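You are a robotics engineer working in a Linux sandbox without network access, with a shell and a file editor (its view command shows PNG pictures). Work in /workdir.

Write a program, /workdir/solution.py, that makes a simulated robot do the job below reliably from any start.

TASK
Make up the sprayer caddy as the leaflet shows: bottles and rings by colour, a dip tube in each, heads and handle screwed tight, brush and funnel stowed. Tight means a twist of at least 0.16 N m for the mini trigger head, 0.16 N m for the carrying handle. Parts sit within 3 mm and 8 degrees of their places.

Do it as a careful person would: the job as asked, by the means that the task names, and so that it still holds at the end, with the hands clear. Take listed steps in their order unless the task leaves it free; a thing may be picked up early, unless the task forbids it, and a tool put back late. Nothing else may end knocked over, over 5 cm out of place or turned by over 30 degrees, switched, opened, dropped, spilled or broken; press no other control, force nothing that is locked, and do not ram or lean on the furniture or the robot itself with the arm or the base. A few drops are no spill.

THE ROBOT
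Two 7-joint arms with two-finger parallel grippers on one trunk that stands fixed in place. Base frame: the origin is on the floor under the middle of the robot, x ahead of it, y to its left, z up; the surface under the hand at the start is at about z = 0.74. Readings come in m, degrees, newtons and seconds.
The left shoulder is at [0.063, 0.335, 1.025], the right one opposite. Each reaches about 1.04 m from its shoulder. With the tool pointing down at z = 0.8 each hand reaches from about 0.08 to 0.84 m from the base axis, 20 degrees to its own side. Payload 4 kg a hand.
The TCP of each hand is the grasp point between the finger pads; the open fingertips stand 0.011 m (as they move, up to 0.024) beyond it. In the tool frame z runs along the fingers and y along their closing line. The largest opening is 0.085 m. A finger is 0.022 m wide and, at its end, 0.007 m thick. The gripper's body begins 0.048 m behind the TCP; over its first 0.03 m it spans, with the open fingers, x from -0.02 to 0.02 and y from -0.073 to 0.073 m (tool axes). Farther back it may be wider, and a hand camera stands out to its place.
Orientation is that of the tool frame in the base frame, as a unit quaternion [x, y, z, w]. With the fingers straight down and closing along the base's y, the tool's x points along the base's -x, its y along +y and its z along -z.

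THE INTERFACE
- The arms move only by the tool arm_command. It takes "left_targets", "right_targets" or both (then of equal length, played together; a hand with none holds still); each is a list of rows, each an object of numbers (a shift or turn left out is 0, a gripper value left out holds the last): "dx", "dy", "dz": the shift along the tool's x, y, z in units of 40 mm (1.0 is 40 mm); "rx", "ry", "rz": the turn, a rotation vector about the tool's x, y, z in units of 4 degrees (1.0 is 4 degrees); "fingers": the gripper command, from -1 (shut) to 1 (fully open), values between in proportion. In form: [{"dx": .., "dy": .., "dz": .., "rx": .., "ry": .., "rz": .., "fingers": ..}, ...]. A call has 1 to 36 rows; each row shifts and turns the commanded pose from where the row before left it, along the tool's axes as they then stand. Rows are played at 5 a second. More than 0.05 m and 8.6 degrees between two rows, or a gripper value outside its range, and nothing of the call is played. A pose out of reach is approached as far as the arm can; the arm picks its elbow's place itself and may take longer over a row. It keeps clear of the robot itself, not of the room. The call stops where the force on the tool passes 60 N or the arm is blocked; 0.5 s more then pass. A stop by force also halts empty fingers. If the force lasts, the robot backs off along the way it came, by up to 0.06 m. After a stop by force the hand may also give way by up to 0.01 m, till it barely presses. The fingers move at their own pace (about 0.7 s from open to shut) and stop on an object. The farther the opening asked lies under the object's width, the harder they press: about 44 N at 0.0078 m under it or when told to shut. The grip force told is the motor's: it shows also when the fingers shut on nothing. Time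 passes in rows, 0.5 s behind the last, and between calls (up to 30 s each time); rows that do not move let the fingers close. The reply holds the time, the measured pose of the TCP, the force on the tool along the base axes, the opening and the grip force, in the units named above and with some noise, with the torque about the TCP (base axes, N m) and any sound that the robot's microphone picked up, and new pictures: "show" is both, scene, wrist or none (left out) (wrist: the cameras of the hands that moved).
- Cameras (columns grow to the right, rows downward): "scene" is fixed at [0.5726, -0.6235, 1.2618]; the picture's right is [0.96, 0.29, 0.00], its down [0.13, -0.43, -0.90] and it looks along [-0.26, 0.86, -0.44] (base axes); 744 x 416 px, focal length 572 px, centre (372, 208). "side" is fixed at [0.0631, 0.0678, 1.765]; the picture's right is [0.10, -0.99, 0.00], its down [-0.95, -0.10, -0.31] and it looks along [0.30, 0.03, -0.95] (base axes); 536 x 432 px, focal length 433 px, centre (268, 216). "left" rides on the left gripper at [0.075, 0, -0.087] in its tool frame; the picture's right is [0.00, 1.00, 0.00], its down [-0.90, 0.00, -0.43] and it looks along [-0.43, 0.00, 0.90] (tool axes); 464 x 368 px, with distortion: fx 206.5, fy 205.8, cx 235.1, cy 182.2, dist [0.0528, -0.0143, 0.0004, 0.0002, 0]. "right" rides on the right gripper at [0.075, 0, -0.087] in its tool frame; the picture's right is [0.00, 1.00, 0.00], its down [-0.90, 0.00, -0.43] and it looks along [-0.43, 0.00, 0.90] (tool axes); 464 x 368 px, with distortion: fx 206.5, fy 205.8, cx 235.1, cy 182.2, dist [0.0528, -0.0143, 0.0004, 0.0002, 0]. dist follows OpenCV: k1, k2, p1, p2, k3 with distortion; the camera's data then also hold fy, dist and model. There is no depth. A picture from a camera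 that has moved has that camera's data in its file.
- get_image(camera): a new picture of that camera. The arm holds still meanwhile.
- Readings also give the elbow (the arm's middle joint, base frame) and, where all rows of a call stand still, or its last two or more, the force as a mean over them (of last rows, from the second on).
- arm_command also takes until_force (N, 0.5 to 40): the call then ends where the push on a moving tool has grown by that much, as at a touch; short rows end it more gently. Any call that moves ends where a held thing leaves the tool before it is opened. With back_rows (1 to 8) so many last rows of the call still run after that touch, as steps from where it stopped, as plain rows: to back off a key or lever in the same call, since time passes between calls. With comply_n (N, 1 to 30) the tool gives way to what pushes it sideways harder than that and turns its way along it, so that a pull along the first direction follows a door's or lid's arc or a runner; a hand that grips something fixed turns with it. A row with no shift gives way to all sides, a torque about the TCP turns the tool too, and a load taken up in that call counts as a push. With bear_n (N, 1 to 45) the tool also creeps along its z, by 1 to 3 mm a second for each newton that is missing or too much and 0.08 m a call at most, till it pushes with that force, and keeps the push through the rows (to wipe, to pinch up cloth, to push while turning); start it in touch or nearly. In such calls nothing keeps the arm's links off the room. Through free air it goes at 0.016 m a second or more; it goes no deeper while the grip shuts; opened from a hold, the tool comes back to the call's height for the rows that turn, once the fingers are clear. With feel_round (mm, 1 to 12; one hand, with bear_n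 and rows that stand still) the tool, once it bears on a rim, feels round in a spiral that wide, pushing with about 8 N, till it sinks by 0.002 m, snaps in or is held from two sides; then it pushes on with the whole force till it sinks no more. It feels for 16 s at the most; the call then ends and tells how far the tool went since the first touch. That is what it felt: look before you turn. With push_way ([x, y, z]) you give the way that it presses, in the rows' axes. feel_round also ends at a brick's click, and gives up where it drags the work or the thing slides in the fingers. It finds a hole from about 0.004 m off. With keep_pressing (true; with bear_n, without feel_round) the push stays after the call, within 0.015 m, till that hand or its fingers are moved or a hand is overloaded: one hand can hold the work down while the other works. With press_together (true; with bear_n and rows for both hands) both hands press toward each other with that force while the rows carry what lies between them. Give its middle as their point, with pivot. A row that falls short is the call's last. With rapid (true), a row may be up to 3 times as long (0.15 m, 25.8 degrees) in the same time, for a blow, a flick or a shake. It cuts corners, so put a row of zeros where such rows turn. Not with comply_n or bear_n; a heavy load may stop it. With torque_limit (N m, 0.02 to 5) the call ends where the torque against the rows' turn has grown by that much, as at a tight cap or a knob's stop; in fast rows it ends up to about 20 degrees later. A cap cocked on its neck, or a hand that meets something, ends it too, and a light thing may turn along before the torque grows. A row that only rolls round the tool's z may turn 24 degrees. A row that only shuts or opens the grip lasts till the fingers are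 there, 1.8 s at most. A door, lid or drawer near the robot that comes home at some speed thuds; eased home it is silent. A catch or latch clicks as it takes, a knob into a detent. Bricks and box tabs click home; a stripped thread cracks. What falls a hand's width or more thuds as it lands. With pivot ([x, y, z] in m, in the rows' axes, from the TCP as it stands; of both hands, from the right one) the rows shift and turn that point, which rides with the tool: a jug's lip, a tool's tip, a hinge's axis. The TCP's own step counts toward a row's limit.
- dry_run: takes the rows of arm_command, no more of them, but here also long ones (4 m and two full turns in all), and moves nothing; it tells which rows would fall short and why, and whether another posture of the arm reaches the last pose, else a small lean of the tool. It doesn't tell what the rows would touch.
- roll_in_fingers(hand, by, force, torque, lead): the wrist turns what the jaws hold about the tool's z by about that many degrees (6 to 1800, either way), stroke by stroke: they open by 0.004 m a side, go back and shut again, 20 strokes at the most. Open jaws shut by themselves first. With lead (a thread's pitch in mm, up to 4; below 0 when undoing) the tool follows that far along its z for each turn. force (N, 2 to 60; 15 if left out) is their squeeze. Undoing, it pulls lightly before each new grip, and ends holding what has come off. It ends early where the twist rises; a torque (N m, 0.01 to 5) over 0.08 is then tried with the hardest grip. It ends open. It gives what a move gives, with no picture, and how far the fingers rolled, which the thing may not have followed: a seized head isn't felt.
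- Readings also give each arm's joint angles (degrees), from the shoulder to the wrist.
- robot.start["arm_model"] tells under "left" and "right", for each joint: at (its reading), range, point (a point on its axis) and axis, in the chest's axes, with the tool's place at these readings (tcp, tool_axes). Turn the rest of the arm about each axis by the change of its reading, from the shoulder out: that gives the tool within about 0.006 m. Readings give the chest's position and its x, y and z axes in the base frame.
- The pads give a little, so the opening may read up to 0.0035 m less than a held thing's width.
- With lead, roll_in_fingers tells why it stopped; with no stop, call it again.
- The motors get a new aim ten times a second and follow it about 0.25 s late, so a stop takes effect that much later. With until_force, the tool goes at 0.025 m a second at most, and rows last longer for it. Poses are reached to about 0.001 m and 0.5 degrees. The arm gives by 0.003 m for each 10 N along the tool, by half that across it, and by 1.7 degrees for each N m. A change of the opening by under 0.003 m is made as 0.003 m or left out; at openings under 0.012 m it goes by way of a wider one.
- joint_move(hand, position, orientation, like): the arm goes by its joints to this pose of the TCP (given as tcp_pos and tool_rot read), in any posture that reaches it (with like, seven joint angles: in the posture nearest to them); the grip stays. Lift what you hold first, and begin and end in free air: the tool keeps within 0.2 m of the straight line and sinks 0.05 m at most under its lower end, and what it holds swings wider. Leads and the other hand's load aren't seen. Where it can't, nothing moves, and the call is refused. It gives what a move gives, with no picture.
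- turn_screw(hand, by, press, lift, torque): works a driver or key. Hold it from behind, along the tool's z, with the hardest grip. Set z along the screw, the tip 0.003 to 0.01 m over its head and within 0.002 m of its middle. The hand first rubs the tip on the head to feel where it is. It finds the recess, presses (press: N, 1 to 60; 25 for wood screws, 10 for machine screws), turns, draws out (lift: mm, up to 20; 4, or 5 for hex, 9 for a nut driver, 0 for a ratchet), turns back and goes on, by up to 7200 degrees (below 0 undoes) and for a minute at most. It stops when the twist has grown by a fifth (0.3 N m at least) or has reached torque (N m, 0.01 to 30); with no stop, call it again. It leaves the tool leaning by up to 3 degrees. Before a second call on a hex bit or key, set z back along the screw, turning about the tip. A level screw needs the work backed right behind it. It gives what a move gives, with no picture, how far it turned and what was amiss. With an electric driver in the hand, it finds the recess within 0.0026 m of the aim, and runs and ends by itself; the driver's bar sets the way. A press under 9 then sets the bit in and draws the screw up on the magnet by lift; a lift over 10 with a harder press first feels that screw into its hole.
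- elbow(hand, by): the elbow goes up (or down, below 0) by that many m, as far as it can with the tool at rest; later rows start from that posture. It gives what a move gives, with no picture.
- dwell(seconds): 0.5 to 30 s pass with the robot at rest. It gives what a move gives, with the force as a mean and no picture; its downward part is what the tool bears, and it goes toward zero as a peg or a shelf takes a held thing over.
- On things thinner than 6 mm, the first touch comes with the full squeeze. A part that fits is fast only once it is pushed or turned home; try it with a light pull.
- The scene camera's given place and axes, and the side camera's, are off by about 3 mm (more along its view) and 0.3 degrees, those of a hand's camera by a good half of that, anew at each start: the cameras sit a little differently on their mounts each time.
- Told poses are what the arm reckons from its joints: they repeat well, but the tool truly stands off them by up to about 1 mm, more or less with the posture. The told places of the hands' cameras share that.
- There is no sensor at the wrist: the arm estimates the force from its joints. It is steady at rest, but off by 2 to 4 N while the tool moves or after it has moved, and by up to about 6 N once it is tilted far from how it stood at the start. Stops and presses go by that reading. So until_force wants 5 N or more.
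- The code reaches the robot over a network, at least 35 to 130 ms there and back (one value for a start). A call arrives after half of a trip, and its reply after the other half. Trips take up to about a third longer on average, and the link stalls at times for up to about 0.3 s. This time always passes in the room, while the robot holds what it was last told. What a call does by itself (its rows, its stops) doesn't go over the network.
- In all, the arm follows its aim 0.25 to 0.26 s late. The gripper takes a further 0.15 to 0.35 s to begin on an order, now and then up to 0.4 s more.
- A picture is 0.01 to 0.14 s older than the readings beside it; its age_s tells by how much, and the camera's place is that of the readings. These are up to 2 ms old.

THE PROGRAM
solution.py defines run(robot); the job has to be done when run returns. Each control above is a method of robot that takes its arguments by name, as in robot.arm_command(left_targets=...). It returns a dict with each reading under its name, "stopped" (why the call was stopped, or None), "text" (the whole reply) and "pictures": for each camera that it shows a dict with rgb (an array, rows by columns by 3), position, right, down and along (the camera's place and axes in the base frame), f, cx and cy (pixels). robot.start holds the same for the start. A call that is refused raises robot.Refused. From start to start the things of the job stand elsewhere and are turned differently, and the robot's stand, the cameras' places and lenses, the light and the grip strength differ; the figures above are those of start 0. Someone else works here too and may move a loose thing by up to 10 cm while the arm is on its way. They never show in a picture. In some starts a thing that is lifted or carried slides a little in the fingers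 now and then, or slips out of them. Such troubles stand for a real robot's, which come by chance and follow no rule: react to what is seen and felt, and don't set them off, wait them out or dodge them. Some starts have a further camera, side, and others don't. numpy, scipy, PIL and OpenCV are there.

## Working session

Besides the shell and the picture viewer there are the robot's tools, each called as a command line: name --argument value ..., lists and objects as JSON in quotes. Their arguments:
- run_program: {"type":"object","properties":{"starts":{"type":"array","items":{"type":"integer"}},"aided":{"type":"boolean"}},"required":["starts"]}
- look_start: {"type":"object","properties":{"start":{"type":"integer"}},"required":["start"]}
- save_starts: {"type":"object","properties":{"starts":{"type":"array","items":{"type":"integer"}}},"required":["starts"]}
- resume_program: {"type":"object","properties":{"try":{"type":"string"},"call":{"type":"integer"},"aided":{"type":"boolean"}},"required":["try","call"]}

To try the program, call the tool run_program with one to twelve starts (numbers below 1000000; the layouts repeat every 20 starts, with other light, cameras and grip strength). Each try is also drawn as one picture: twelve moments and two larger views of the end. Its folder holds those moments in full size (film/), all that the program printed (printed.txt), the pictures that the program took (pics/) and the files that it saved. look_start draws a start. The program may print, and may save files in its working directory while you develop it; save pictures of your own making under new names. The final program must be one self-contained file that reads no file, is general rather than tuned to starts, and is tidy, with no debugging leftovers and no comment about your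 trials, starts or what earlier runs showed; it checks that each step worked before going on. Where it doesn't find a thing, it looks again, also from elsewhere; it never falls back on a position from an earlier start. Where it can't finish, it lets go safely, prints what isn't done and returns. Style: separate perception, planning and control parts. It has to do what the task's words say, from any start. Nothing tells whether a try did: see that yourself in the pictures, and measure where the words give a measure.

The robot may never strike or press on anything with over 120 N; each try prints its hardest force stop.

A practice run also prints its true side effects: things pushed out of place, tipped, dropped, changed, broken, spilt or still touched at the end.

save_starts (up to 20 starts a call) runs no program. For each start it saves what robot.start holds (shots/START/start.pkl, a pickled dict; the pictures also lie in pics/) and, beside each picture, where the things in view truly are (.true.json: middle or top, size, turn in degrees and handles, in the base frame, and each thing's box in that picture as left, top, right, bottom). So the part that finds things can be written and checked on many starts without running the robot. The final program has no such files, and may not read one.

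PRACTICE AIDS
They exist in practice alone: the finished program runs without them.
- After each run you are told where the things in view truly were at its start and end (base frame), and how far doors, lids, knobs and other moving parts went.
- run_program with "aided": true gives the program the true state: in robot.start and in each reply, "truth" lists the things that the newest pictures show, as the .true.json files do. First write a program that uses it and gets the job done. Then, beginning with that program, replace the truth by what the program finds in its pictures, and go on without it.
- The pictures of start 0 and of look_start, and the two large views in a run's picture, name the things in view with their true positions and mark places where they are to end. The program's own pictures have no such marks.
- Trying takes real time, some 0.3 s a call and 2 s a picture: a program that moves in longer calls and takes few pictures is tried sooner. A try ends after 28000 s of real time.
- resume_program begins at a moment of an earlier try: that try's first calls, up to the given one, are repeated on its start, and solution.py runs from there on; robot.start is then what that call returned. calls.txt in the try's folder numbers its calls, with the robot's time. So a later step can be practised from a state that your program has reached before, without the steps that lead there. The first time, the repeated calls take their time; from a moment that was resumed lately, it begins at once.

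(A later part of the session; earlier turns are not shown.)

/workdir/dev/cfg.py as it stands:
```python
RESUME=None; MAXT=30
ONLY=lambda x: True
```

```bash
cd /workdir; cat src/e3_plan.py src/e2_grasps.py
```

```text
# ======================================================================================
# Planning: bringing a part from where it is to where it belongs
# ======================================================================================

BACK_OFF = 0.045        # how far from a grasp the open hand stands before it goes in
HOVER = 0.006           # how far over its slot's mouth a part is lined up
TIGHTENING = dict(left=1, right=-1)     # the way the last joint goes while it tightens a thread
MEETING_POINTS = np.array([[0.46, 0.03, 1.01], [0.52, 0.0, 1.03], [0.44, -0.04, 1.04]])


@dataclass(eq=False)
class Stop:
    """A hand at a resting part, to take it or to leave it there."""
    hand: str
    grasp: Grasp
    place: np.ndarray           # the part's pose
    cost: float
    opening: float = None       # of the hand while it comes or goes empty
    rise: float = None          # the part moves straight up or down by this much
    way: np.ndarray = None      # and above that, by this vector from or to the open
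    in_slot: bool = False

    @property
    def tool(self):
        return self.place @ self.grasp.tool

    @property
    def backed_off(self):
        return advanced(self.tool, -BACK_OFF)

    @property
    def lifted(self):
        return shifted(self.tool, self.rise * Z)

    @property
    def clear(self):
        return shifted(self.lifted, self.way)


@dataclass(eq=False)
class Meeting:
    """One hand passing a part to the other."""
    taker: str
    grasp: Grasp                # the taker's
    place: np.ndarray           # the part's pose
    cost: float


@dataclass
class Plan:
    """How a whole way to the slot begins: the grip, and where the part goes from there."""
    cost: float = np.inf
    start: Stop = None
    step: object = None         # a Stop or a Meeting


def cheapest(options, default=None):
    return min(options, key=lambda option: option.cost, default=default)


@lru_cache(maxsize=4096)
def side_by_side(kind, held, grasp):
    """The ways in which a second hand can take its grasp while the first has the part, with their costs."""
    found = []
    giver, taker = (whole_hand(g.width + 0.014) for g in (held, grasp))
    for spin in spins(KINDS[kind].turns, 12):
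        tool = spin @ grasp.tool
        room = FAR if angle_between(tool[:3, 2], held.tool[:3, 2]) > 60 else 0
        for giver_back, taker_back in ((0, 0), (0, 0.02), (0.02, 0), (0, BACK_OFF), (BACK_OFF, 0)):
            other = Thing("gripper", giver, advanced(held.tool, -giver_back))
            room = separation(taker, advanced(tool, -taker_back), [other], room)
        if room > 4 * MM:
            found.append((0.5 * ramp(room, 0.012, 0.004), Grasp(tool, grasp.width, grasp.cost, grasp.final)))
    return sorted(found, key=lambda entry: entry[0])


class Planner:
    """Chooses hands and grasps for one part: straight to its slot, by a handover, or by setting it down on the way."""

    HANDOVER_COST, SET_DOWN_COST = 1.2, 1.8

    def __init__(self, arms, things, wall, joints, part, least_room=1.5 * MM, misses=()):
        self.arms, self.wall, self.joints, self.part, self.least_room = arms, wall, joints, part, least_room
        self.misses = misses        # tool poses at which a step has failed
        self.things = [thing for thing in things if thing is not part and not thing.hand]
        self.nodes = list(itertools.product(HANDS, grasps_of(part.kind)))
        self.spaces = {hand: Space(arms[hand], self.things, wall, arms[OTHER[hand]].trunk) for hand in HANDS}
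        self.meetings = {}

    def complete(self, stop, rise, ways):
        """Checks the stop for room and works out how the hand comes and goes; False if there is too little."""
        space, grasp, tool = self.spaces[stop.hand], stop.grasp, stop.tool
        rooms = []
        for play in (0.007, 0.004):
            shape = whole_hand(grasp.width + 2 * play)
            room = space.room(shape, tool)
            if room > self.least_room:
                room = min([room] + [space.room(shape, advanced(tool, -BACK_OFF * k / 3)) for k in (1, 2, 3)])
            rooms.append((min(room, 3 * MM) + play / 4, room, grasp.width + 2 * play))
            if room > 3 * MM:
                break
        _, room, stop.opening = max(rooms)
        if room < self.least_room:
            return False
        stop.rise = rise
        room = min([room] + [space.room(whole_hand(grasp.width), T) for T in line(tool, stop.lifted, 0.015)])
        load = self.part.at(invert(grasp.tool))
        for stop.way in ways if room > self.least_room else ():
            way_room = min(min(space.room(whole_hand(grasp.width), T), separation(load.shape, T @ load.pose, self.things))
                           for T in line(stop.lifted, stop.clear, 0.01))
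            if way_room > self.least_room and space.arm.solve(stop.clear)[1][0] > 1:
                stop.cost += 0.6 * ramp(min(room, way_room), 5 * MM, 0) + 0.15 * (stop.opening < grasp.width + 0.01)
                return True
        return False

    def stops(self, nodes, places, rise, ways=(0.02 * Z,), preference=None):
        """For each (hand, grasp) that can work at one of the places, its best stop."""
        found = {}
        for hand in HANDS:
            arm, space = self.arms[hand], self.spaces[hand]
            options = [Stop(hand, grasp, place, grasp.cost) for owner, grasp in nodes if owner == hand for place in places]
            options = [stop for stop in options if stop.tool[2, 2] < 0.1
                       and space.bounds(whole_hand(stop.grasp.width + 0.008), stop.tool) > self.least_room]
            if not options:
                continue
            tools = np.array([[stop.tool, stop.backed_off, shifted(stop.tool, (rise + 0.02) * Z)] for stop in options])
            q, margins = arm.solve(tools)
            elbow_room = space.elbow_room(q).reshape(-1, 3).min(axis=1)
            q, margins = q.reshape(-1, 3, 7), margins.reshape(-1, 3).min(axis=1)
            good = (margins > 1) & (elbow_room > 0.012) & (np.ptp(q, axis=1).max(axis=1) < 60)
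            costs = 0.4 * ramp(margins, 14, 0) + 0.2 * (1 + tools[:, 0, 2, 2]) + 0.3 * ramp(elbow_room, 0.035, 0.012)
            costs += 0.4 * ramp(np.abs(tools[:, 0, 1, 3] - arm.shoulder[1]), 0.45, 0.7)
            costs += preference(options, q[:, 0]) if preference else np.abs(q[:, 0, 6] - self.joints[hand][6]) / 1200
            for miss in self.misses:
                alike = np.einsum("nij,ij->n", tools[:, 0, :3, :3], miss[:3, :3]) > 1 + 2 * np.cos(np.radians(25))
                costs += 0.3 * alike * (np.linalg.norm(tools[:, 0, :3, 3] - miss[:3, 3], axis=1) < 0.025)
            for k in np.flatnonzero(good)[np.argsort(costs[good])]:
                stop, node = options[k], (hand, options[k].grasp)
                stop.cost += costs[k]
                rivals = found.get(node, [])
                if len(rivals) < 3 and all(stop.cost < rival.cost - 0.1 for rival in rivals) and self.complete(stop, rise, ways):
                    found[node] = rivals + [stop]
        return {node: cheapest(stops) for node, stops in found.items()}

    def picks(self, nodes, place):
        """The stops at which the part can be taken from a place and lifted free of what it rests in."""
        heights = np.arange(0.012, 0.13, 0.004)
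        free = (h for h in heights if separation(self.part.shape, shifted(place, h * Z), self.things) > 4 * MM)
        return self.stops(nodes, place @ spins(KINDS[self.part.kind].turns), next(free, heights[-1]) + 4 * MM)

    def fittings(self, slot, seat, nodes):
        """The stops at which the part can go into its slot."""
        ways = [0.02 * Z]
        if slot.fit.slide:
            ways = [0.07 * Z, 0.07 * seat[:3, 1] * np.sign(slot.spot[1]) + 0.01 * Z]
        elif slot.kind == "handle":
            sides = sorted((sign * axis for axis in seat[:3, :2].T for sign in (1, -1)), key=lambda side: side @ [1, 0.5, 0])
            ways = [0.1 * Z] + [0.12 * side + 0.01 * Z for side in sides[:2]]

        def room_to_tighten(options, q):
            """The last joint should have far to go, and a nozzle should end up turned away from the holes."""
            costs = np.abs(q[:, 6] + 130 * TIGHTENING[options[0].hand]) / 1000
            if slot.kind == "head":
                nozzles = np.array([heading(stop.place[:3, 0]) for stop in options]) - slot.fit.winding - 25
                hole = np.array(BRUSH_HOLE if slot.spot[1] > 0 else FUNNEL_HOLE) * MM
                costs += 0.4 * ramp(np.abs(wrap(nozzles - heading(seat[:3, :2] @ (hole - slot.spot)))), 100, 50)
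            return costs

        ends = self.stops([node for node in nodes if node[1].final],
                          shifted(seat, slot.fit.slide * Z) @ spins(4 if slot.kind == "bottle" else 0),
                          slot.fit.depth - slot.fit.slide + HOVER, ways, room_to_tighten if slot.fit.thread else None)
        for stop in ends.values():
            stop.in_slot = True
        return ends

    def meeting(self, giver, held, grasp):
        """Where in the air the other hand can take the part over with the grasp; None if nowhere."""
        taker, best = OTHER[giver], None
        for tightness, turned_grasp in side_by_side(self.part.kind, held, grasp)[:4]:
            grasps = {giver: held, taker: turned_grasp}
            across = unit(grasps["right"].tool[:3, 2] - grasps["left"].tool[:3, 2])
            middle = (held.tool[:3, 3] + turned_grasp.tool[:3, 3]) / 2
            turns = [turn(Z, yaw) @ turn(X, lean) @ turn(Y, roll) @ swing(across, Y)
                     for yaw in (0, -25, 25) for lean in (0, -20, 20) for roll in range(0, 360, 20)]
            places = np.array([pose(point - R @ middle, R) for R in turns for point in MEETING_POINTS
                               if max(R[2] @ g.tool[:3, 2] for g in grasps.values()) < 0.1]).reshape(-1, 4, 4)
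            if not len(places):
                continue
            costs, postures = np.full(len(places), tightness), {}
            for hand, g in grasps.items():
                postures[hand], margins = self.arms[hand].solve(places @ g.tool)
                costs += 0.3 * ramp(margins, 30, 8) + 0.15 * (1 + (places @ g.tool)[:, 2, 2]) + 99 * (margins < 8)
                costs += np.abs(postures[hand][:, 6] - self.joints[hand][6]) / 2000
            for k in np.argsort(costs)[:12]:
                if costs[k] < (best.cost if best else 9) and self.can_meet(places[k], grasps, {h: postures[h][k] for h in HANDS}):
                    best = Meeting(taker, turned_grasp, places[k], costs[k])
                    break
        return best

    def can_meet(self, place, grasps, postures):
        for hand, other in OTHER.items():
            arm, tool = self.arms[hand], place @ grasps[hand].tool
            space = Space(arm, self.things, self.wall, self.arms[other].balls(postures[other])[0])
            tools = [tool, advanced(tool, -BACK_OFF - 0.02)]
            q, margins = arm.solve(tools)
            if (margins.min() < 4 or space.elbow_room(q).min() < FAR
                    or min(space.room(whole_hand(grasps[hand].width + 0.014), T) for T in tools) < FAR):
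                return False
        return separation(self.part.shape, place, self.things) >= FAR

    def connect(self, starts, ends):
        """The cheapest way from a start to an end, both given by (hand, grasp), with one handover at most."""
        best = cheapest((Plan(starts[node].cost + ends[node].cost, starts[node], ends[node])
                         for node in starts if node in ends), Plan())
        pairs = [(start.cost + end.cost + self.HANDOVER_COST, start, end)
                 for start, end in itertools.product(starts.values(), ends.values()) if start.hand != end.hand]
        for cost, start, end in sorted(pairs, key=lambda pair: pair[0])[:80]:
            if cost < best.cost - 0.3:
                key = start.hand, start.grasp, end.grasp
                if key not in self.meetings:
                    self.meetings[key] = self.meeting(*key)
                if self.meetings[key] and cost + self.meetings[key].cost < best.cost:
                    best = Plan(cost + self.meetings[key].cost, start, self.meetings[key])
        return best

    def from_rest(self, place, ends):
        """The picks at a place, and the best plan that begins with one of them."""
        starts = self.picks(list(ends), place)
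        if cheapest((Plan(starts[node].cost + ends[node].cost) for node in starts), Plan()).cost > self.HANDOVER_COST + 0.3:
            starts |= self.picks([node for node in self.nodes if node not in ends], place)
        return starts, self.connect(starts, ends)

    def free_spots(self, count):
        """Points on the table with much room round them, the roomiest first."""
        spots = box(np.arange(0.37, 0.66, 0.015), np.arange(-0.1, self.wall - 0.08, 0.015), [TABLE])
        room = np.minimum(0.1, self.wall - 0.04 - spots[:, 1])
        for thing, height in itertools.product(self.things, (0.01, 0.1)):
            room = np.minimum(room, thing.shape.distance(carry(invert(thing.pose), spots + height * Z)))
        room -= 0.05 * np.linalg.norm(spots[:, :2] - [0.45, 0.15], axis=1)
        chosen = []
        for spot in spots[np.argsort(-room)]:
            if len(chosen) < count and all(np.linalg.norm(spot - other) > 0.07 for other in chosen):
                chosen.append(spot)
        return chosen

    def set_downs(self, nodes):
        """Stops at which the part can be left on the table, grouped by spot and by the way it rests there."""
        kind, shape = KINDS[self.part.kind], self.part.shape
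        for spot, up in itertools.product(self.free_spots(3), kind.ups[:kind.steady]):
            places = []
            for yaw, spin in itertools.product(range(0, 360, 30), spins(1 if up[2] > 0.99 else kind.turns, 2)):
                R = turn(Z, yaw) @ swing(up, Z) @ spin[:3, :3]
                places.append(pose(spot - [*(R @ shape.centre)[:2], (shape.corners @ R[2]).min()], R))
            places = [place for place in places if separation(shape, place, self.things) > 0.015]
            yield self.stops(nodes, places, 0.015)

    def detour(self, starts, ends):
        """The cheapest plan that sets the part down and takes it up anew."""
        best = Plan()
        nodes = sorted(starts, key=lambda node: starts[node].cost)[:12]
        for stops in self.set_downs(nodes):
            first = cheapest((Plan(starts[node].cost + stop.cost + self.SET_DOWN_COST, starts[node], stop)
                              for node, stop in stops.items()), Plan())
            if first.cost < best.cost - 0.6:
                first.cost += self.from_rest(first.step.place, ends)[1].cost
                best = cheapest([best, first])
        return best

    def plan(self, slot, seat, held=None, detours=True):
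        """The plan for a resting part, or for one that is held with a grasp."""
        if held:
            node = self.part.hand, held
            starts = {node: Stop(*node, None, 0.0)}
            best = self.connect(starts, self.fittings(slot, seat, [node]))
            if best.cost < held.cost + self.HANDOVER_COST:
                return best
            ends = self.fittings(slot, seat, self.nodes)
            best = cheapest([best, self.connect(starts, ends)])
        else:
            ends = self.fittings(slot, seat, self.nodes)
            starts, best = self.from_rest(self.part.pose, ends)
        if detours and ends and best.cost > self.HANDOVER_COST + self.SET_DOWN_COST + 0.5:
            best = cheapest([best, self.detour(starts, ends)])
        return best
# ======================================================================================
# Planning: grasps
# ======================================================================================

@dataclass(eq=False)
class Grasp:
    tool: np.ndarray    # the tool's pose in the part's frame
    width: float
    cost: float
    final: bool         # whether the part can be fitted with it


def pinches(width, edge, tilts, sides=(0,), end=1, overlap=6.0, offset=0.0, cost=0.0, final=False):
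    """Grasps across a part's z axis, given in millimetres.

    The fingers come from the top (end 1) or the bottom (end -1), lean by the tilt, and reach as far as the edge.
    Coming from the side, they pass the axis by the overlap. The offset moves them along their closing line.
    """
    grasps = []
    for tilt, side, flip in itertools.product(tilts, sides, (1, -1)):
        radial, closing = turn(Z, side).T[:2]
        sin, cos = np.sin(np.radians(tilt)), np.cos(np.radians(tilt))
        approach, across = sin * radial - end * cos * Z, cos * radial + end * sin * Z
        corner = np.interp(tilt, [0, 15, 45, 70, 90], [-11, -5, 0, overlap / 2, overlap]) * radial + edge * Z
        tcp = (corner + 11 * across + offset * closing) * MM - fingertip(width * MM) * approach
        axes = np.array([np.cross(flip * closing, approach), flip * closing, approach]).T
        grasps.append(Grasp(pose(tcp, axes), width * MM, cost + (tilt / 100 if final else 0), final))
    return grasps


def clamps(width, middle, closing, overlap=4.0, cost=0.0):
    """Grasps from both sides (y) of a part, closing along its x or z through a point, given in millimetres."""
    grasps = []
    for side, lean, flip in itertools.product((1, -1), (0, 20, -20, 40, -40), (1, -1)):
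        approach = turn(closing, lean) @ (side * Y)
        tcp = (np.array(middle) + overlap * approach) * MM - fingertip(width * MM) * approach
        axes = np.array([np.cross(flip * closing, approach), flip * closing, approach]).T
        grasps.append(Grasp(pose(tcp, axes), width * MM, cost + abs(lean) / 200, False))
    return grasps


def shows_end(shape, grasp):
    """How much the hand's own camera sees of the end of the part that goes in first."""
    end = shape.corners[shape.corners[:, 2] < shape.low[2] + 4 * MM]
    in_tool = carry(invert(grasp.tool), end)
    in_camera = carry(invert(CAMERA), in_tool)
    seen = np.abs(in_camera[:, 1]) < 0.8 * in_camera[:, 2]
    seen &= ~hand_shape(round(grasp.width, 3), False).hides(CAMERA[:3, 3], in_tool)
    return (seen & ~shape.hides(carry(grasp.tool, CAMERA[:3, 3]), end)).mean()


@lru_cache(maxsize=None)
def grasps_of(kind):
    around = range(0, 360, 30)
    if kind == "bottle":
        grasps = (pinches(42, 48, (0, 15, 30, 45), final=True)
                  + pinches(19.4, 84, (0, 15, 30), sides=(0, 30, 60), cost=0.6, final=True)
                  + pinches(42, 8, (70, 90), overlap=10, cost=0.2) + pinches(42, 30, (70, 90), overlap=10, end=-1, cost=0.2))
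    elif kind == "ring":
        grasps = pinches(32, 1.8, (0, 10, 20, 30, 45), final=True)
    elif kind == "tube":
        grasps = (pinches(12, 87.5, (0, 12, 24, 36), final=True) + pinches(12, 87.5, (60, 90), overlap=4, cost=0.3)
                  + pinches(13, 82, (60, 90), end=-1, overlap=4, cost=0.3) + pinches(4.2, 25, (90,), overlap=2, cost=0.5))
    elif kind == "brush":
        grasps = (pinches(14.7, 80, (0, 15, 30, 45, 60), final=True) + pinches(14.7, 88, (30, 45, 60), cost=0.3, final=True)
                  + pinches(11.8, 10, (70, 90), overlap=4, cost=0.2) + pinches(11.8, 45, (45, 70), end=-1, overlap=4, cost=0.2))
    elif kind == "funnel":
        grasps = (pinches(44, 55, (0, 20, 40, 60), final=True) + pinches(4.6, 56, (0,), offset=19.7, cost=0.3, final=True)
                  + pinches(44, 55, (90,), overlap=8, cost=0.2) + pinches(8.6, 26, (45, 70, 90), end=-1, overlap=4, cost=0.3)
                  + pinches(44, 68, (45, 70), end=-1, cost=0.4))
    elif kind == "handle":
        grasps = pinches(16.2, 131, (0,), final=True) + pinches(16.2, 131, (25, 45), sides=(0, 180), cost=0.3)
        for edge in (40, 65, 90):
            grasps += pinches(14, edge, (50, 70, 90), around, cost=abs(edge - 65) / 200)
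            grasps += pinches(14, edge + 22, (50, 70), around, end=-1, cost=abs(edge - 65) / 200)
    else:
        grasps = (pinches(18.4, 29, (0,), final=True)
                  + pinches(18.4, 29, (25, 45, 70, 90), sides=(0, 180), overlap=10, cost=0.4)
                  + pinches(27, 8, (45, 70, 90), range(0, 360, 15), end=-1, overlap=7, cost=0.25)
                  + pinches(27, 14, (0, 25, 45, 70, 90), range(0, 360, 15), end=-1, overlap=7)
                  + pinches(27, 11, (70, 90), range(0, 360, 15), end=-1, overlap=3, cost=0.35)
                  + pinches(27, 1, (45, 70), around, overlap=7, cost=0.3)
                  + clamps(45.8, (2, 0, 22.9), Z, cost=0.3) + clamps(49.5, (9.8, 0, 38), X, cost=0.5))
    shape = shape_of(kind, "red")
    part = [Thing(kind, shape, np.eye(4))]
    grasps = [grasp for grasp in grasps if grasp.width < 5 * MM and kind == "funnel"
              or separation(whole_hand(grasp.width + 0.008), grasp.tool, part) > 1 * MM]
    shown = {grasp: shows_end(shape, grasp) for grasp in grasps if grasp.final}
    for grasp, share in shown.items():
        grasp.cost += 0.7 * ramp(share / max(shown.values()), 0.65, 0.1)
    return grasps
```

```bash
cd /workdir; cat src/e1_space.py; cat dev/h.py; cat dev/sum.sh
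```

```text
# ======================================================================================
# Planning: free space and routes through it
# ======================================================================================

HANDS = ("left", "right")
OTHER = dict(left="right", right="left")
FAR = 0.02              # more room than this makes no difference
FACING = turn(Z, 180) @ DOWN     # fingers down, with the last joint in the middle of its range
PARKED = {hand: pose([0.56, y, 1.42], turn(Y, -50) @ FACING) for hand, y in dict(left=0.345, right=-0.345).items()}
OPEN_AIR = TABLE + 0.125         # nothing loose stands higher than this, apart from the caddy's own parts


def whole_hand(opening):
    return hand_shape(round(opening, 3))


def advanced(T, distance):
    """The tool pose moved along its own fingers."""
    return shifted(T, distance * T[:3, 2])


def line(A, B, step=0.045, degrees=7.5):
    """Poses from just after A up to B, no farther apart than the given steps."""
    count = int(max(1, np.ceil(gap(A, B) / step), np.ceil(turn_between(A, B) / degrees)))
    return [blend(A, B, (k + 1) / count) for k in range(count)]


def sideways(A, B):
    """How far a hand's outer parts swing between two poses, not counting straight up and down."""
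    return np.linalg.norm(A[:2, 3] - B[:2, 3]) + 0.1 * np.radians(turn_between(A, B)) + 0.1 * abs(A[2, 3] - B[2, 3])


def separation(shape, T, things, limit=FAR):
    """How near a shape comes to the things; negative where it enters one."""
    if things:
        back = invert(T)
        distances = shape.distance(carry(back, [thing.centre for thing in things]))
        for distance, thing in zip(distances, things):
            if distance < thing.shape.radius + limit and limit > -2 * MM:
                relative = back @ thing.pose
                limit = shape.nearest(carry(relative, thing.shape.probes), limit)
                limit = thing.shape.nearest(carry(invert(relative), shape.probes), limit)
    return limit


@dataclass
class Posture:
    """How an arm stands, and what its hand holds."""
    joints: np.ndarray
    tool: np.ndarray
    opening: float
    load: Thing = None

    def bodies(self):
        """The hand and its load as things in the base frame."""
        hand = Thing("gripper", whole_hand(self.opening), self.tool)
        return [hand] + ([self.load.at(self.tool @ self.load.pose)] if self.load else [])

    def lowest(self, tool):
        """The height of the lowest point of hand and load at a tool pose."""
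        bodies = replace(self, tool=tool).bodies()
        return min(carry(body.pose, body.shape.corners)[:, 2].min() for body in bodies)


class Space:
    """The room as one arm meets it: table, wall, the robot's stand, things and the other arm."""

    STAND = 0.13        # the hands stay ahead of this x

    def __init__(self, arm, things, wall, other_balls):
        self.arm, self.things, self.wall, self.balls = arm, list(things), wall, other_balls

    def bounds(self, shape, poses):
        """For each pose, the room to the table, the wall and the stand."""
        corners = shape.corners @ poses[..., :3, :3].swapaxes(-1, -2) + poses[..., None, :3, 3]
        low, high = [self.STAND, -np.inf, TABLE - 1.5 * MM], [np.inf, self.wall - 4 * MM, np.inf]
        return np.minimum(corners - low, high - corners).min(axis=(-1, -2))

    def room(self, shape, T, also=()):
        to_arm = shape.distance(carry(invert(T), self.balls)).min() - Arm.GIRTH
        return separation(shape, T, self.things + list(also), min(FAR, self.bounds(shape, T), to_arm))

    def elbow_room(self, q):
        """For each posture, how near the arm's links come to anything."""
        balls = self.arm.balls(q)
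        room = np.minimum(self.wall - balls[..., 1], balls[..., 2] - TABLE)
        room = np.minimum(room, np.linalg.norm(balls[:, :, None] - self.balls, axis=3).min(axis=2) - Arm.GIRTH)
        for thing in self.things:
            near = np.linalg.norm(balls - thing.centre, axis=2) < thing.shape.radius + Arm.GIRTH + FAR
            room[near] = np.minimum(room[near], thing.shape.distance(carry(invert(thing.pose), balls[near])))
        return room.min(axis=1) - Arm.GIRTH

    def carrying(self, T, opening, load):
        """The room round a hand and its load."""
        room = self.room(whole_hand(opening), T)
        return min(room, self.room(load.shape, T @ load.pose)) if load else room


@dataclass
class Leg:
    """A stretch of a route: tool poses to be passed in rows or, with joints, one move by the joints."""
    poses: list
    joints: np.ndarray = None


class Router:
    """Finds a way for a hand, with what it holds, from where it is to a goal."""

    MARGIN = 0.015

    def __init__(self, space, start, goal):
        self.space, self.arm, self.start, self.goal = space, space.arm, start, goal
        self.relaxed = self.arm.solve(goal)[0][0]
        self.ends = [(T, self._room(T)) for T in (start.tool, goal)]
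        self.least_elbow_room = min(0.012, space.elbow_room([start.joints, self.relaxed]).min() - 2 * MM)
        self.least_margin = min(0, self.arm.margin(start.joints) - 1)

    def _room(self, T):
        return self.space.carrying(T, self.start.opening, self.start.load)

    def _clear(self, poses, postures):
        if (postures is None or self.arm.margin(postures).min() < self.least_margin
                or self.space.elbow_room(postures).min() < self.least_elbow_room):
            return False
        for T in poses[::2] + poses[1::2]:
            needed = min([self.MARGIN] + [0.7 * room - 1.5 * MM + 0.15 * sideways(T, end) for end, room in self.ends])
            if self._room(T) < needed:
                return False
        return True

    def _by_rows(self, q, A, B):
        poses = line(A, B, 0.015, 6)
        postures = self.arm.follow(q, poses)
        return (Leg(line(A, B)), postures[-1]) if self._clear(poses, postures) else None

    def _by_joints(self, q, A, B):
        (end,), (margin,) = self.arm.solve(B)
        postures = np.linspace(q, end, 3 + int(max(np.abs(end - q).max() / 5, gap(A, B) / 0.02)))[1:]
        poses = list(self.arm.forward(postures)[0])
        sinks = min(T[2, 3] for T in poses) < min(A[2, 3], B[2, 3]) - 0.04
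        if margin < 0 or sinks or not self._clear(poses, postures):
            return None
        return Leg(poses[:-1] + [B], end), end

    def _through(self, waypoints):
        """Straight up, across and straight down; the crossing goes by the joints where rows would twist the arm."""
        legs, q, stops = [], self.start.joints, [self.start.tool, *waypoints, self.goal]
        for k, (A, B) in enumerate(zip(stops, stops[1:])):
            crossing = 0 < k < len(stops) - 2
            if gap(A, B) < 1e-6 and turn_between(A, B) < 1e-3 and not crossing:
                continue
            found = self._by_rows(q, A, B)
            if crossing and (found is None or np.abs(found[1] - self.arm.solve(B)[0][0]).max() > 22):
                found = self._by_joints(q, A, B) if min(self._room(A), self._room(B)) >= self.MARGIN else None
            if found is None:
                return None
            legs.append(found[0])
            q = found[1]
        return legs

    def _raised(self, T, height):
        """The pose lifted until hand and load are above the height, and drawn in if that is out of reach."""
        rise = max(0.0, height - self.start.lowest(T))
        inward = unit(([0.42, self.arm.shoulder[1] / 2, 0] - T[:3, 3]) * [1, 1, 0])
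        options = np.array([shifted(T, rise * Z + pull * inward) for pull in (0, 0.03, 0.06, 0.1, 0.15)])
        good = (self.arm.solve(options)[1] > 2) & (self.space.bounds(whole_hand(self.start.opening), options) > self.MARGIN)
        return options[np.argmax(good)]

    def find(self):
        """The legs of a route, or None."""
        A, B = self.start.tool, self.goal
        for height in (0.0, 0.87, 0.91, 0.95, 1.0):
            legs = self._through([self._raised(A, height), self._raised(B, height)] if height else [A, B])
            if legs:
                return legs
        random = np.random.default_rng(0)
        for _ in range(24):
            height = random.uniform(0.88, 1.02)
            ends = self._raised(A, height), self._raised(B, height)
            share = random.uniform(0, 1)
            halfway = self.arm.forward((1 - share) * self.start.joints + share * self.relaxed)[0][0]
            place = [0.42, self.arm.shoulder[1] / 2, 1.08] + random.uniform(-1, 1, 3) * [0.08, 0.12, 0.06]
            legs = self._through([ends[0], pose(place, halfway[:3, :3]), ends[1]])
            if legs:
                return legs
        return None
# ---- development harness ----
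import sys,time,pickle,os,traceback,builtins,resource
np.set_printoptions(precision=4,suppress=True,linewidth=200,legacy='1.25')
exec(open('/workdir/dev/cfg.py').read())
D=dict(calls=0,pics=0,t=0,job=None,truth=[],n=0); LOG=open('log.txt','w',buffering=1); VIEWS=open('views.pkl','wb'); T0=time.time()
def log(*a): builtins.print(f"{D['t']:.0f}s c{D['calls']} u{time.process_time():.0f}",*a,file=LOG)
SHORT=[]
class Abort(BaseException): pass
def print(*a):
    e=sys.exc_info()[1]
    if e and not isinstance(e,(Trouble,Moved)): log(traceback.format_exc()); SHORT.append(traceback.format_exc()[-500:])
    log('PRINT',*a); SHORT.append(f"{D['t']:.0f}s "+' '.join(map(str,a))[:150])
    if len(SHORT)>=globals().get('MAXT',99): raise Abort()
class Proxy:
    def __init__(s,r): s.r=r; s.start=r.start; s.Refused=r.Refused
    def __getattr__(s,n):
        def f(**k):
            try: r=getattr(s.r,n)(**k)
            except s.Refused as e: log('REFUSED',n,str(e)[:200]); raise
            finally: D['calls']+=1
            D['t']=r.get('time_s',D['t'])
            if r.get('truth'): t=r['truth']; D['truth']=t['things'] if isinstance(t,dict) else t
            if n=='get_image': D['pics']+=1
            else:
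                h=k.get('hand') or ('left' if 'left_targets' in k else 'right'); rows=k.get(h+'_targets',[])
                extra=[l[:160] for l in r['text'].split('\n') if not l.startswith(('left_','right_','chest','time_s')) and not any(w in l for w in('joints allow','stops so far','hardest press of'))]
                log('   .',n[:5],h[0],len(rows),{a:b for a,b in k.items() if a in('until_force','bear_n','torque_limit')} or '',np.array(r[h+'_tcp_pos']),'F',r[h+'_force'],'Mz',r[h+'_torque'][2],'w',r[h+'_opening'],r[h+'_grasp_force'],'q',np.round(r[h+'_joint angles']).astype(int),*extra)
            return r
        return f
def dump_things(): return [(t.kind,t.pose.copy(),t.colour,t.hand) for t in D['job'].scene.things]
def picture(tag,view,things,others):
    os.makedirs('ov',exist_ok=True); t=things[0]; c=carry(view.placed(t),t.shape.centre); u,d=view.project(c); r=max(28,min(200,1.5*t.shape.radius*view.focal[0]/max(d,.03))); k=300/(2*r)
    im=cv2.warpAffine(view.rgb,np.array([[k,0,150-k*u[0]],[0,k,150-k*u[1]]]),(300,300),flags=cv2.INTER_CUBIC)
    for t in things:
        for p in visible_edges(view,t,others,step=max(1.5,5/k))[1]: cv2.circle(im,tuple(np.round(((p-u)*k+150)*16).astype(int)),12,(255,0,255),-1,cv2.LINE_AA,4)
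    D['n']+=1; cv2.putText(im,f"{D['n']} {tag}",(3,14),0,.45,(255,255,0),1); cv2.imwrite(f"ov/{D['n']:03d}.jpg",im[...,::-1]); return f"ov{D['n']}"
def wrap_method(cls,name,after=None,before=None):
    f=getattr(cls,name)
    def g(self,*a,**k):
        b=before(self,*a,**k) if before else None
        r=f(self,*a,**k)
        if after: after(self,r,b,*a,**k)
        return r
    setattr(cls,name,g)
def dp(A,B): return f"d{((B[:3,3]-A[:3,3])*1000).round(1)} r{np.degrees(rotation_vector(B[:3,:3]@A[:3,:3].T)).round(1)}"
def terr(thing,P):
    c=carry(P,thing.shape.centre); k=[t for t in D['truth'] if thing.kind in t['name'] and (not thing.colour or thing.colour in t['name'])]
    k=min(k,key=lambda t:np.linalg.norm(np.array(t['centre'])-c),default=None)
    return '' if k is None or np.linalg.norm(k['centre']-c)>.05 else f"truth-est {((k['centre']-c)*1000).round(1)} tilt {k.get('tilt')}"
def sg(s): return f"m{s.match:.2f} s{s.support:.2f}"
def _view(self,r,b,camera,pic):
    r.index=D['pics']; pickle.dump((r.index,camera,{k:v for k,v in pic.items() if k!='rgb'},cv2.imencode('.png',r.rgb)[1],self.mounts.get(camera,np.eye(4)),r.tools,r.openings,r.table_colour,dump_things() if D['job'] else []),VIEWS); VIEWS.flush()
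wrap_method(Body,'view',_view)
wrap_method(Body,'calibrate',lambda s,r,b,h,v:log('calib',h,(r[:3,3]*1000).round(2)))
_search=search
def search(views,known,thing,*a,**k):
    r=_search(views,known,thing,*a,**k); v=min(views,key=lambda v:np.linalg.norm(v.project(r.thing.centre)[0]-[232,150])+1e3*(v.hand is None))
    log('search',r.thing.name,sg(r),r.credible,r.thing.centre,f'tilt {angle_between(r.thing.pose[:3,2],Z):.0f}',terr(r.thing,r.thing.pose),picture('find '+sg(r),v,[r.thing],known)); return r
_examine=examine
def examine(*a,**k): D['last']=r=_examine(*a,**k); return r
_polish=polish
def polish(*a,**k): D['last']=r=_polish(*a,**k); return r
wrap_method(Scene,'recheck',lambda s,r,b,t,v,near:log(' recheck',t.name,r,sg(D['last']),dp(b,t.pose),terr(t,t.pose),f'v{v[-1].index}',picture('re '+sg(D['last']),v[-1],[t],s.things) if (not r or t is D.get('target')) else ''),lambda s,t,v,near:t.pose.copy())
wrap_method(Scene,'measure_load',lambda s,r,b,t,v,h:log(' load',t.name,sg(r),dp(b[0],r.thing.pose),(t.pose[:3,3]*1000).round(1),terr(t,v.placed(t)),f'v{v.index}','SLID'*(h.pose is not b[0]),f'px{v.shift(t.at(b[1],t.hand),t):.1f}',picture('load '+sg(r),v,[r.thing],s.others(t))),lambda s,t,v,h:(h.pose,t.pose.copy()))
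wrap_method(Scene,'measure_offered',lambda s,r,b,t,v:log(' offered',t.name,sg(r),dp(t.pose,r.thing.pose),f'v{v[-1].index}',picture('offer '+sg(r),v[-1],[r.thing],s.others(t))))
wrap_method(Scene,'aim',lambda s,r,b,slot,v:log(' aim',r[:3,3],dp(s.seat(slot),r),v and picture('aim',v[-1],[x.part for x in s.slots[::-1] if x.pocket==slot.pocket and x.part and slot.kind in ON_BOTTLE] or [s.one('caddy')],s.things)))
wrap_method(Scene,'inspect',lambda s,r,b,slot,v:log(' inspect',slot.name,r,sg(D['last']),dp(slot.part.pose,D['last'].thing.pose),terr(slot.part,slot.part.pose),f'v{v[-1].index}',picture('insp '+sg(D['last']),v[-1],[D['last'].thing],s.others(slot.part))))
wrap_method(Hands,'put_away',None,lambda s,p:log('PUTAWAY',p.name))
wrap_method(Hands,'retighten',None,lambda s,slot:log('RETIGHTEN',slot.name))
def sd(st): return f"{st.hand} tilt {angle_between(st.tool[:3,2],-Z):.0f} w{st.grasp.width/MM:.0f} at {st.tool[:3,3]} cost {st.cost:.2f} open {st.opening:.3f} rise {st.rise:.3f}"
wrap_method(Hands,'take',None,lambda s,p,st,lr:(D.update(target=p),log('TAKE',p.name,sd(st),lr)))
wrap_method(Hands,'hand_over',None,lambda s,p,m:log('HANDOVER',p.name,m.taker,m.place[:3,3],f'{m.cost:.2f}'))
wrap_method(Hands,'set_down',None,lambda s,p,st:log('SETDOWN',p.name,sd(st)))
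wrap_method(Hands,'fit',lambda s,r,b,p,slot,st:(log('DONE',slot.name),checkpoint()),lambda s,p,slot,st:log('FIT',slot.name,sd(st)))
wrap_method(Hands,'press_in',lambda s,r,b,p,slot,st:log(' in:',slot.kind,r,'calls',D['calls']-b,dp(st.tool,s.body.tool(st.hand)),'seat',st.place[:3,3]),lambda *a:D['calls'])
wrap_method(Hands,'tighten',lambda s,r,b,slot,*a:log(' tight',slot.kind,f'from {b:.0f} turned {b-slot.spin:.0f} spin {wrap(slot.spin):.0f}'),lambda s,slot,*a:slot.spin)
wrap_method(Hands,'wind',lambda s,r,b,slot,h,*a,**k:log(f'  wind {slot.wound:.1f} twist {s.body.twist(h)} w{s.body.opening(h)}'))
wrap_method(Body,'track',None,lambda s,h,g,*a:log('    . off',((s.tool(h)[:3,3]-g[:3,3])*1000).round(1)) if gap(s.tool(h),g)>.0012 else 0)
wrap_method(Job,'hunt',lambda s,r,b,*a:log('HUNT',*a,s.wanted(*a)))
def checkpoint():
    j=D['job']; sc=j.scene; os.makedirs('cp',exist_ok=True)
    pickle.dump(dict(things=dump_things(),slots=[(sc.things.index(x.part) if x.part else None,x.spin,x.done) for x in sc.slots],wall=sc.wall,mounts=j.body.mounts,colours=j.body.table_colours,start={k:v for k,v in D['start'].items() if k not in('pictures','truth')},calls=D['calls']),open(f"cp/{D['calls']}.pkl",'wb')); log('CHECKPOINT',D['calls'])
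wrap_method(Job,'survey',lambda s,r,b:(log('SURVEYED wall',s.scene.wall,len(s.scene.things)),checkpoint()))
def run(robot):
    cv2.setNumThreads(1); p=Proxy(robot); D['start']=robot.start; cp=None
    if RESUME:
        cp=pickle.load(open(f'/workdir/runs/{RESUME[0]}/cp/{RESUME[1]}.pkl','rb')); D['start']=p.start=cp['start']; D['calls']=cp['calls']
    try:
        D['job']=j=Job(p)
        if cp:
            j.body.readings=robot.start; j.body.aims={h:j.body.tool(h) for h in HANDS}; sc=j.scene; sc.wall=cp['wall']; sc.things=[make(k,P,c) for k,P,c,h in cp['things']]; j.body.mounts=cp['mounts']; j.body.table_colours=cp['colours']; j.survey=lambda:None
            for x,(i,spin,done) in zip(sc.slots,cp['slots']): x.part=None if i is None else sc.things[i]; x.spin=spin; x.done=done
        if 'ONLY0' in globals(): globals()['ONLY']=ONLY0(j)
        for x in j.scene.slots:
            if not ONLY(x): x.failures=99
        if 'setup' in globals(): setup(j)
        j.run()
    except Abort: pass
    except Exception: log(traceback.format_exc()); SHORT.append(traceback.format_exc()[-900:])
    builtins.print('\n'.join(SHORT[-14:]),f"\nsim {D['t']:.0f} cpu {time.process_time():.0f} real {time.time()-T0:.0f} calls {D['calls']} mem {resource.getrusage(0).ru_maxrss//1024}")
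#!/bin/bash
# sum.sh RUN FROM TO [width]: main events between two sim times
awk -v a=${2:-0} -v b=${3:-99999} '{t=$1+0} t>=a && t<=b' /workdir/runs/$1/log.txt | grep -v '    \. ' | grep -v '   \. ' | grep -E "${5:-PRINT|TAKE|FIT|DONE| in:|HUNT|SETDOWN|HANDOVER|PUTAWAY|RETIGHT| load|inspect| tight|offered|search|False|Error|REFUSED}" | cut -c1-${4:-170}
```

```bash
cd /workdir; echo S6; dev/sum.sh 025_start6 1400 1530 190 | head -40; echo; grep -n "^14[78][0-9]s" runs/025_start6/log.txt | cut -c1-220 | head -30
```

```text
S6
1439s c836 u99  tight handle from 90 turned 1084 spin 85
1444s c841 u99  inspect handle True m0.27 s0.77 d[ 2.  -0.7  0.9] r[-0.  -0.2 -0. ]  v145 ov155
1444s c841 u99 DONE handle
1444s c841 u101 TAKE funnel right tilt 11 w5 at [ 0.3708 -0.1384  0.8192] cost 0.31 open 0.019 rise 0.016 0.0015
1471s c861 u102  load funnel m0.17 s0.76 d[-2.9 -0.3 -0.3] r[-1.2 -2.6 -0.4] [-2.5 19.4 79.9] truth-est [ 0.4 -0.2 -0.4] tilt 1 v150  px2.6 ov160
1471s c861 u106 PUTAWAY funnel
1480s c862 u111 PRINT Trouble: no free route for the right hand.
1484s c864 u115 PUTAWAY funnel
1493s c865 u120 PRINT Trouble: no free route for the right hand.
1497s c867 u120 PUTAWAY funnel
1502s c868 u125 PRINT Trouble: no free route for the right hand.
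1506s c870 u125 PUTAWAY funnel
1506s c870 u127 PRINT Trouble: no free route for the right hand.
1510s c872 u127 PUTAWAY funnel
1510s c872 u130 PRINT Trouble: no free route for the right hand.
1514s c874 u130 PUTAWAY funnel
1514s c874 u132 PRINT Trouble: no free route for the right hand.
1519s c876 u132 PUTAWAY funnel
1519s c876 u134 PRINT Trouble: no free route for the right hand.
1523s c878 u134 PUTAWAY funnel

1361:1470s c859 u102    . arm_c r 5 {'until_force': 12.0} [ 0.3641 -0.1358  0.8568] F [-1.0, 0.9, 0.2] Mz 0.06 w 0.0069 30.2 q [ 37  22   4 119   0  37 -53]
1362:1471s c860 u102    . arm_c r 2  [ 0.3638 -0.1359  0.8563] F [-0.9, 0.9, 0.2] Mz 0.05 w 0.0069 29.9 q [ 37  23   4 119   0  37 -54]
1363:1471s c861 u102  load funnel m0.17 s0.76 d[-2.9 -0.3 -0.3] r[-1.2 -2.6 -0.4] [-2.5 19.4 79.9] truth-est [ 0.4 -0.2 -0.4] tilt 1 v150  px2.6 ov160
1364:1471s c861 u106 PUTAWAY funnel
1365:1480s c862 u109    . arm_c r 4 {'until_force': 12.0} [ 0.3631 -0.1362  0.897 ] F [-1.1, 1.0, -0.2] Mz -0.09 w 0.0069 30.6 q [ 38  18   5 116   0  45 -54]
1366:1480s c862 u111 PRINT Trouble: no free route for the right hand.
1367:1483s c863 u111    . arm_c l 2  [0.5601 0.3451 1.4199] F [-0.4, -1.1, 1.5] Mz -0.01 w 0.0277 0.1 q [-2  0  2 56 -3 74  3]
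1368:1484s c864 u111    . arm_c r 2  [ 0.3631 -0.1362  0.8967] F [-1.0, 1.0, -0.3] Mz -0.09 w 0.0069 31.6 q [ 38  18   5 116   0  45 -54]
1369:1484s c864 u115 PUTAWAY funnel
```

```bash
cd /workdir; echo S9; awk '{t=$1+0} t>=215 && t<=275' runs/025_start9/log.txt | cut -c1-240 | head -60
```

```text
S9
215s c130 u44    . arm_c l 1  [0.5263 0.0505 0.8894] F [1.2, 1.2, -1.5] Mz 0.0 w 0.056 0.2 q [ 25  40 -11  79   8  62 -37]
218s c131 u44    . arm_c l 10  [0.3688 0.2504 0.8905] F [0.6, 1.6, 0.2] Mz 0.26 w 0.056 0.1 q [ 20  14   8 123  -3  42 -82]
219s c132 u44    . arm_c l 2  [0.3689 0.2499 0.8903] F [0.8, 1.2, 0.6] Mz 0.15 w 0.056 0.1 q [ 21  15   8 123  -3  43 -82]
219s c133 u44  recheck blue bottle True m-0.23 s0.63 d[ 0.2 -0.9  0. ] r[-0.   0.  -0.1] truth-est [-0.3  0.5 -0.5] tilt 0 v31 ov40
223s c134 u44    . arm_c l 9 {'until_force': 12.0} [0.3938 0.3204 0.8559] F [-0.2, 0.7, 1.6] Mz 0.06 w 0.056 0.1 q [  8  20   9 123  -5  36 -66]
224s c135 u44    . arm_c l 2  [0.3938 0.3204 0.8559] F [0.0, 0.8, 1.5] Mz 0.04 w 0.056 0.0 q [  8  20   9 123  -5  36 -66]
224s c136 u44  recheck blue bottle False m0.06 s0.49 d[0. 0. 0.] r[0. 0. 0.] truth-est [-0.3  0.5 -0.5] tilt 0 v32 ov41
224s c136 u44 PRINT Not where it was: blue bottle.
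225s c137 u44    . arm_c l 1  [0.3938 0.3204 0.8559] F [0.0, 0.7, 1.5] Mz 0.05 w 0.0848 0.1 q [  8  20   9 123  -5  36 -66]
228s c138 u44    . arm_c l 10  [0.3243 0.2609 0.9496] F [0.7, 1.3, -0.4] Mz 0.17 w 0.0848 0.0 q [  9   3  -6 123   1  54 -15]
229s c139 u44    . arm_c l 2  [0.3243 0.2609 0.9497] F [0.6, 1.5, 0.3] Mz 0.23 w 0.0848 0.1 q [  9   3  -6 123   1  54 -16]
230s c141 u44    . arm_c l 3  [0.4239 0.3203 0.9491] F [0.8, 1.4, 1.2] Mz -0.03 w 0.0848 0.0 q [  0  14  -1 109   0  56  -1]
231s c142 u44    . arm_c l 2  [0.4241 0.3203 0.9492] F [0.7, 1.9, 1.2] Mz 0.02 w 0.0848 0.2 q [  1  14  -1 110   0  56  -2]
232s c144 u45    . arm_c l 3  [0.3238 0.3804 0.95  ] F [1.7, 0.9, 0.8] Mz -0.01 w 0.0848 0.2 q [ -8   2   3 124   0  54  12]
233s c145 u45    . arm_c l 2  [0.3245 0.38   0.95  ] F [1.8, 0.9, 0.6] Mz -0.05 w 0.0848 0.1 q [ -8   2   3 124   0  54  11]
233s c146 u45 search blue bottle m0.10 s0.50 False [0.3939 0.3208 0.7908] tilt 0 truth-est [ 0.1  0.2 -0.8] tilt 0 ov42
233s c146 u48 search blue bottle m-0.44 s0.70 True [0.3933 0.3213 0.7612] tilt 179 truth-est [ 0.7 -0.3 28.8] tilt 0 ov43
233s c146 u48 HUNT bottle blue 0
233s c146 u49 TAKE blue bottle left tilt 70 w42 at [0.3899 0.3092 0.8292] cost 0.34 open 0.056 rise 0.016 0.0015
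239s c147 u49    . arm_c l 1  [0.3245 0.38   0.9501] F [1.8, 0.9, 0.6] Mz -0.06 w 0.056 0.0 q [ -8   2   3 124   0  54  11]
243s c148 u49    . arm_c l 17  [0.4266 0.4098 0.9253] F [-1.2, -0.3, 0.6] Mz 0.05 w 0.056 0.0 q [ 30  42  -8 128  72  78  10]
244s c149 u49    . arm_c l 2  [0.4265 0.41   0.9252] F [-1.0, -0.3, 0.8] Mz 0.07 w 0.056 0.0 q [ 30  42  -8 128  72  78  10]
244s c150 u49  recheck blue bottle True m-0.50 s0.00 d[0. 0. 0.] r[0. 0. 0.] truth-est [ 0.7 -0.3 -0.7] tilt 0 v36 ov44
245s c151 u49    . arm_c l 4  [0.3758 0.2702 0.9251] F [0.3, -0.2, 1.6] Mz -0.01 w 0.056 0.1 q [ 46  46 -15 115  53  91  11]
249s c152 u49    . arm_c l 9 {'until_force': 12.0} [0.3762 0.2689 0.8434] F [-1.6, -0.3, 0.6] Mz -0.05 w 0.056 0.1 q [ 47  58 -13 114  55  85   3]
250s c153 u49    . arm_c l 2  [0.3761 0.269  0.8435] F [-1.6, 0.0, 0.6] Mz -0.05 w 0.056 0.0 q [ 47  58 -13 114  55  85   3]
250s c154 u49  recheck blue bottle True m0.38 s0.48 d[3.9 9.5 0.2] r[-8.1  1.7 -1.3] truth-est [-1.7 -2.6 -1.4] tilt 0 v37 ov45
251s c155 u49    . arm_c l 2  [0.3791 0.2797 0.8525] F [-1.9, -0.7, 0.1] Mz -0.19 w 0.056 0.1 q [ 43  50 -15 119  58  78   4]
252s c156 u49    . arm_c l 2  [0.3793 0.2796 0.8523] F [-1.7, -0.9, 0.1] Mz -0.15 w 0.056 0.1 q [ 43  50 -15 119  58  78   4]
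252s c157 u49  recheck blue bottle True m0.48 s0.43 d[-0.3 -0.4  0. ] r[ 0.  -0.   0.2] truth-est [-1.5 -2.2 -1.4] tilt 0 v38 ov46
253s c158 u49    . arm_c l 1 {'until_force': 12.0} [0.3792 0.2796 0.8523] F [-1.2, -1.0, -0.1] Mz -0.13 w 0.056 0.1 q [ 43  50 -15 120  58  78   4]
255s c159 u49    . arm_c l 9 {'until_force': 7.0} [0.3926 0.3172 0.8309] F [-2.2, 0.0, 0.3] Mz -0.27 w 0.056 0.1 q [ 40  52 -12 123  64  73   0]
257s c160 u49    . arm_c l 1  [0.3927 0.3173 0.831 ] F [-1.7, -0.1, 0.5] Mz -0.23 w 0.04 19.3 q [ 40  52 -12 123  64  73   0]
259s c161 u49    . arm_c l 5 {'until_force': 12.0} [0.3931 0.3168 0.8673] F [-0.1, -0.3, -0.1] Mz 0.03 w 0.0392 17.2 q [ 39  46 -13 124  62  76   5]
260s c162 u49    . arm_c l 2  [0.3932 0.3168 0.8671] F [-0.1, -0.3, 0.0] Mz 0.05 w 0.0392 17.1 q [ 39  46 -13 124  62  76   5]
260s c163 u50  load blue bottle m0.24 s0.55 d[ 3.3 -0.9 -7.4] r[-0.7 -8.1 -0.4] [-12.1  -0.9  -0.4] truth-est [-1.  -0.6 -1.5] tilt 0 v39  px4.7 ov47
260s c163 u51 HANDOVER blue bottle right [0.5125 0.0335 1.008 ] 0.21
266s c164 u51    . joint l 0  [0.2646 0.1806 0.8597] F [-0.6, 1.4, 0.4] Mz 0.3 w 0.0328 0.0 q [ 10  24 -10 124 -14  50  76] stopped (left hand): the held thing left the tool; the commanded pose is now the measured one
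266s c164 u51     . off [-250.6  153.7 -158.2]
266s c164 u51 PRINT Trouble: the blue bottle slipped out of the left hand.
267s c165 u51    . arm_c l 2  [0.2646 0.181  0.8595] F [0.3, 1.3, 0.3] Mz 0.38 w 0.0328 0.0 q [ 10  24 -10 124 -14  51  76] heard: thud, thud
268s c166 u51    . arm_c r 2  [ 0.5604 -0.3445  1.4199] F [1.6, -0.4, -1.3] Mz 0.14 w 0.0851 0.1 q [15  0 19 56 -3 74  3]
270s c167 u51    . arm_c l 1  [0.2646 0.181  0.8596] F [0.4, 1.3, 0.2] Mz 0.39 w 0.0851 0.1 q [ 10  24 -10 124 -14  51  76]
273s c168 u51    . arm_c l 12  [0.2296 0.0857 0.9501] F [-0.9, 1.2, 1.6] Mz 0.11 w 0.0851 0.0 q [ 73   5  19 121  -2  54 -53]
274s c169 u51    . arm_c l 2  [0.2295 0.086  0.9498] F [-0.5, 1.4, 1.6] Mz 0.04 w 0.0851 0.0 q [ 73   5  19 121  -2  54 -53]
```

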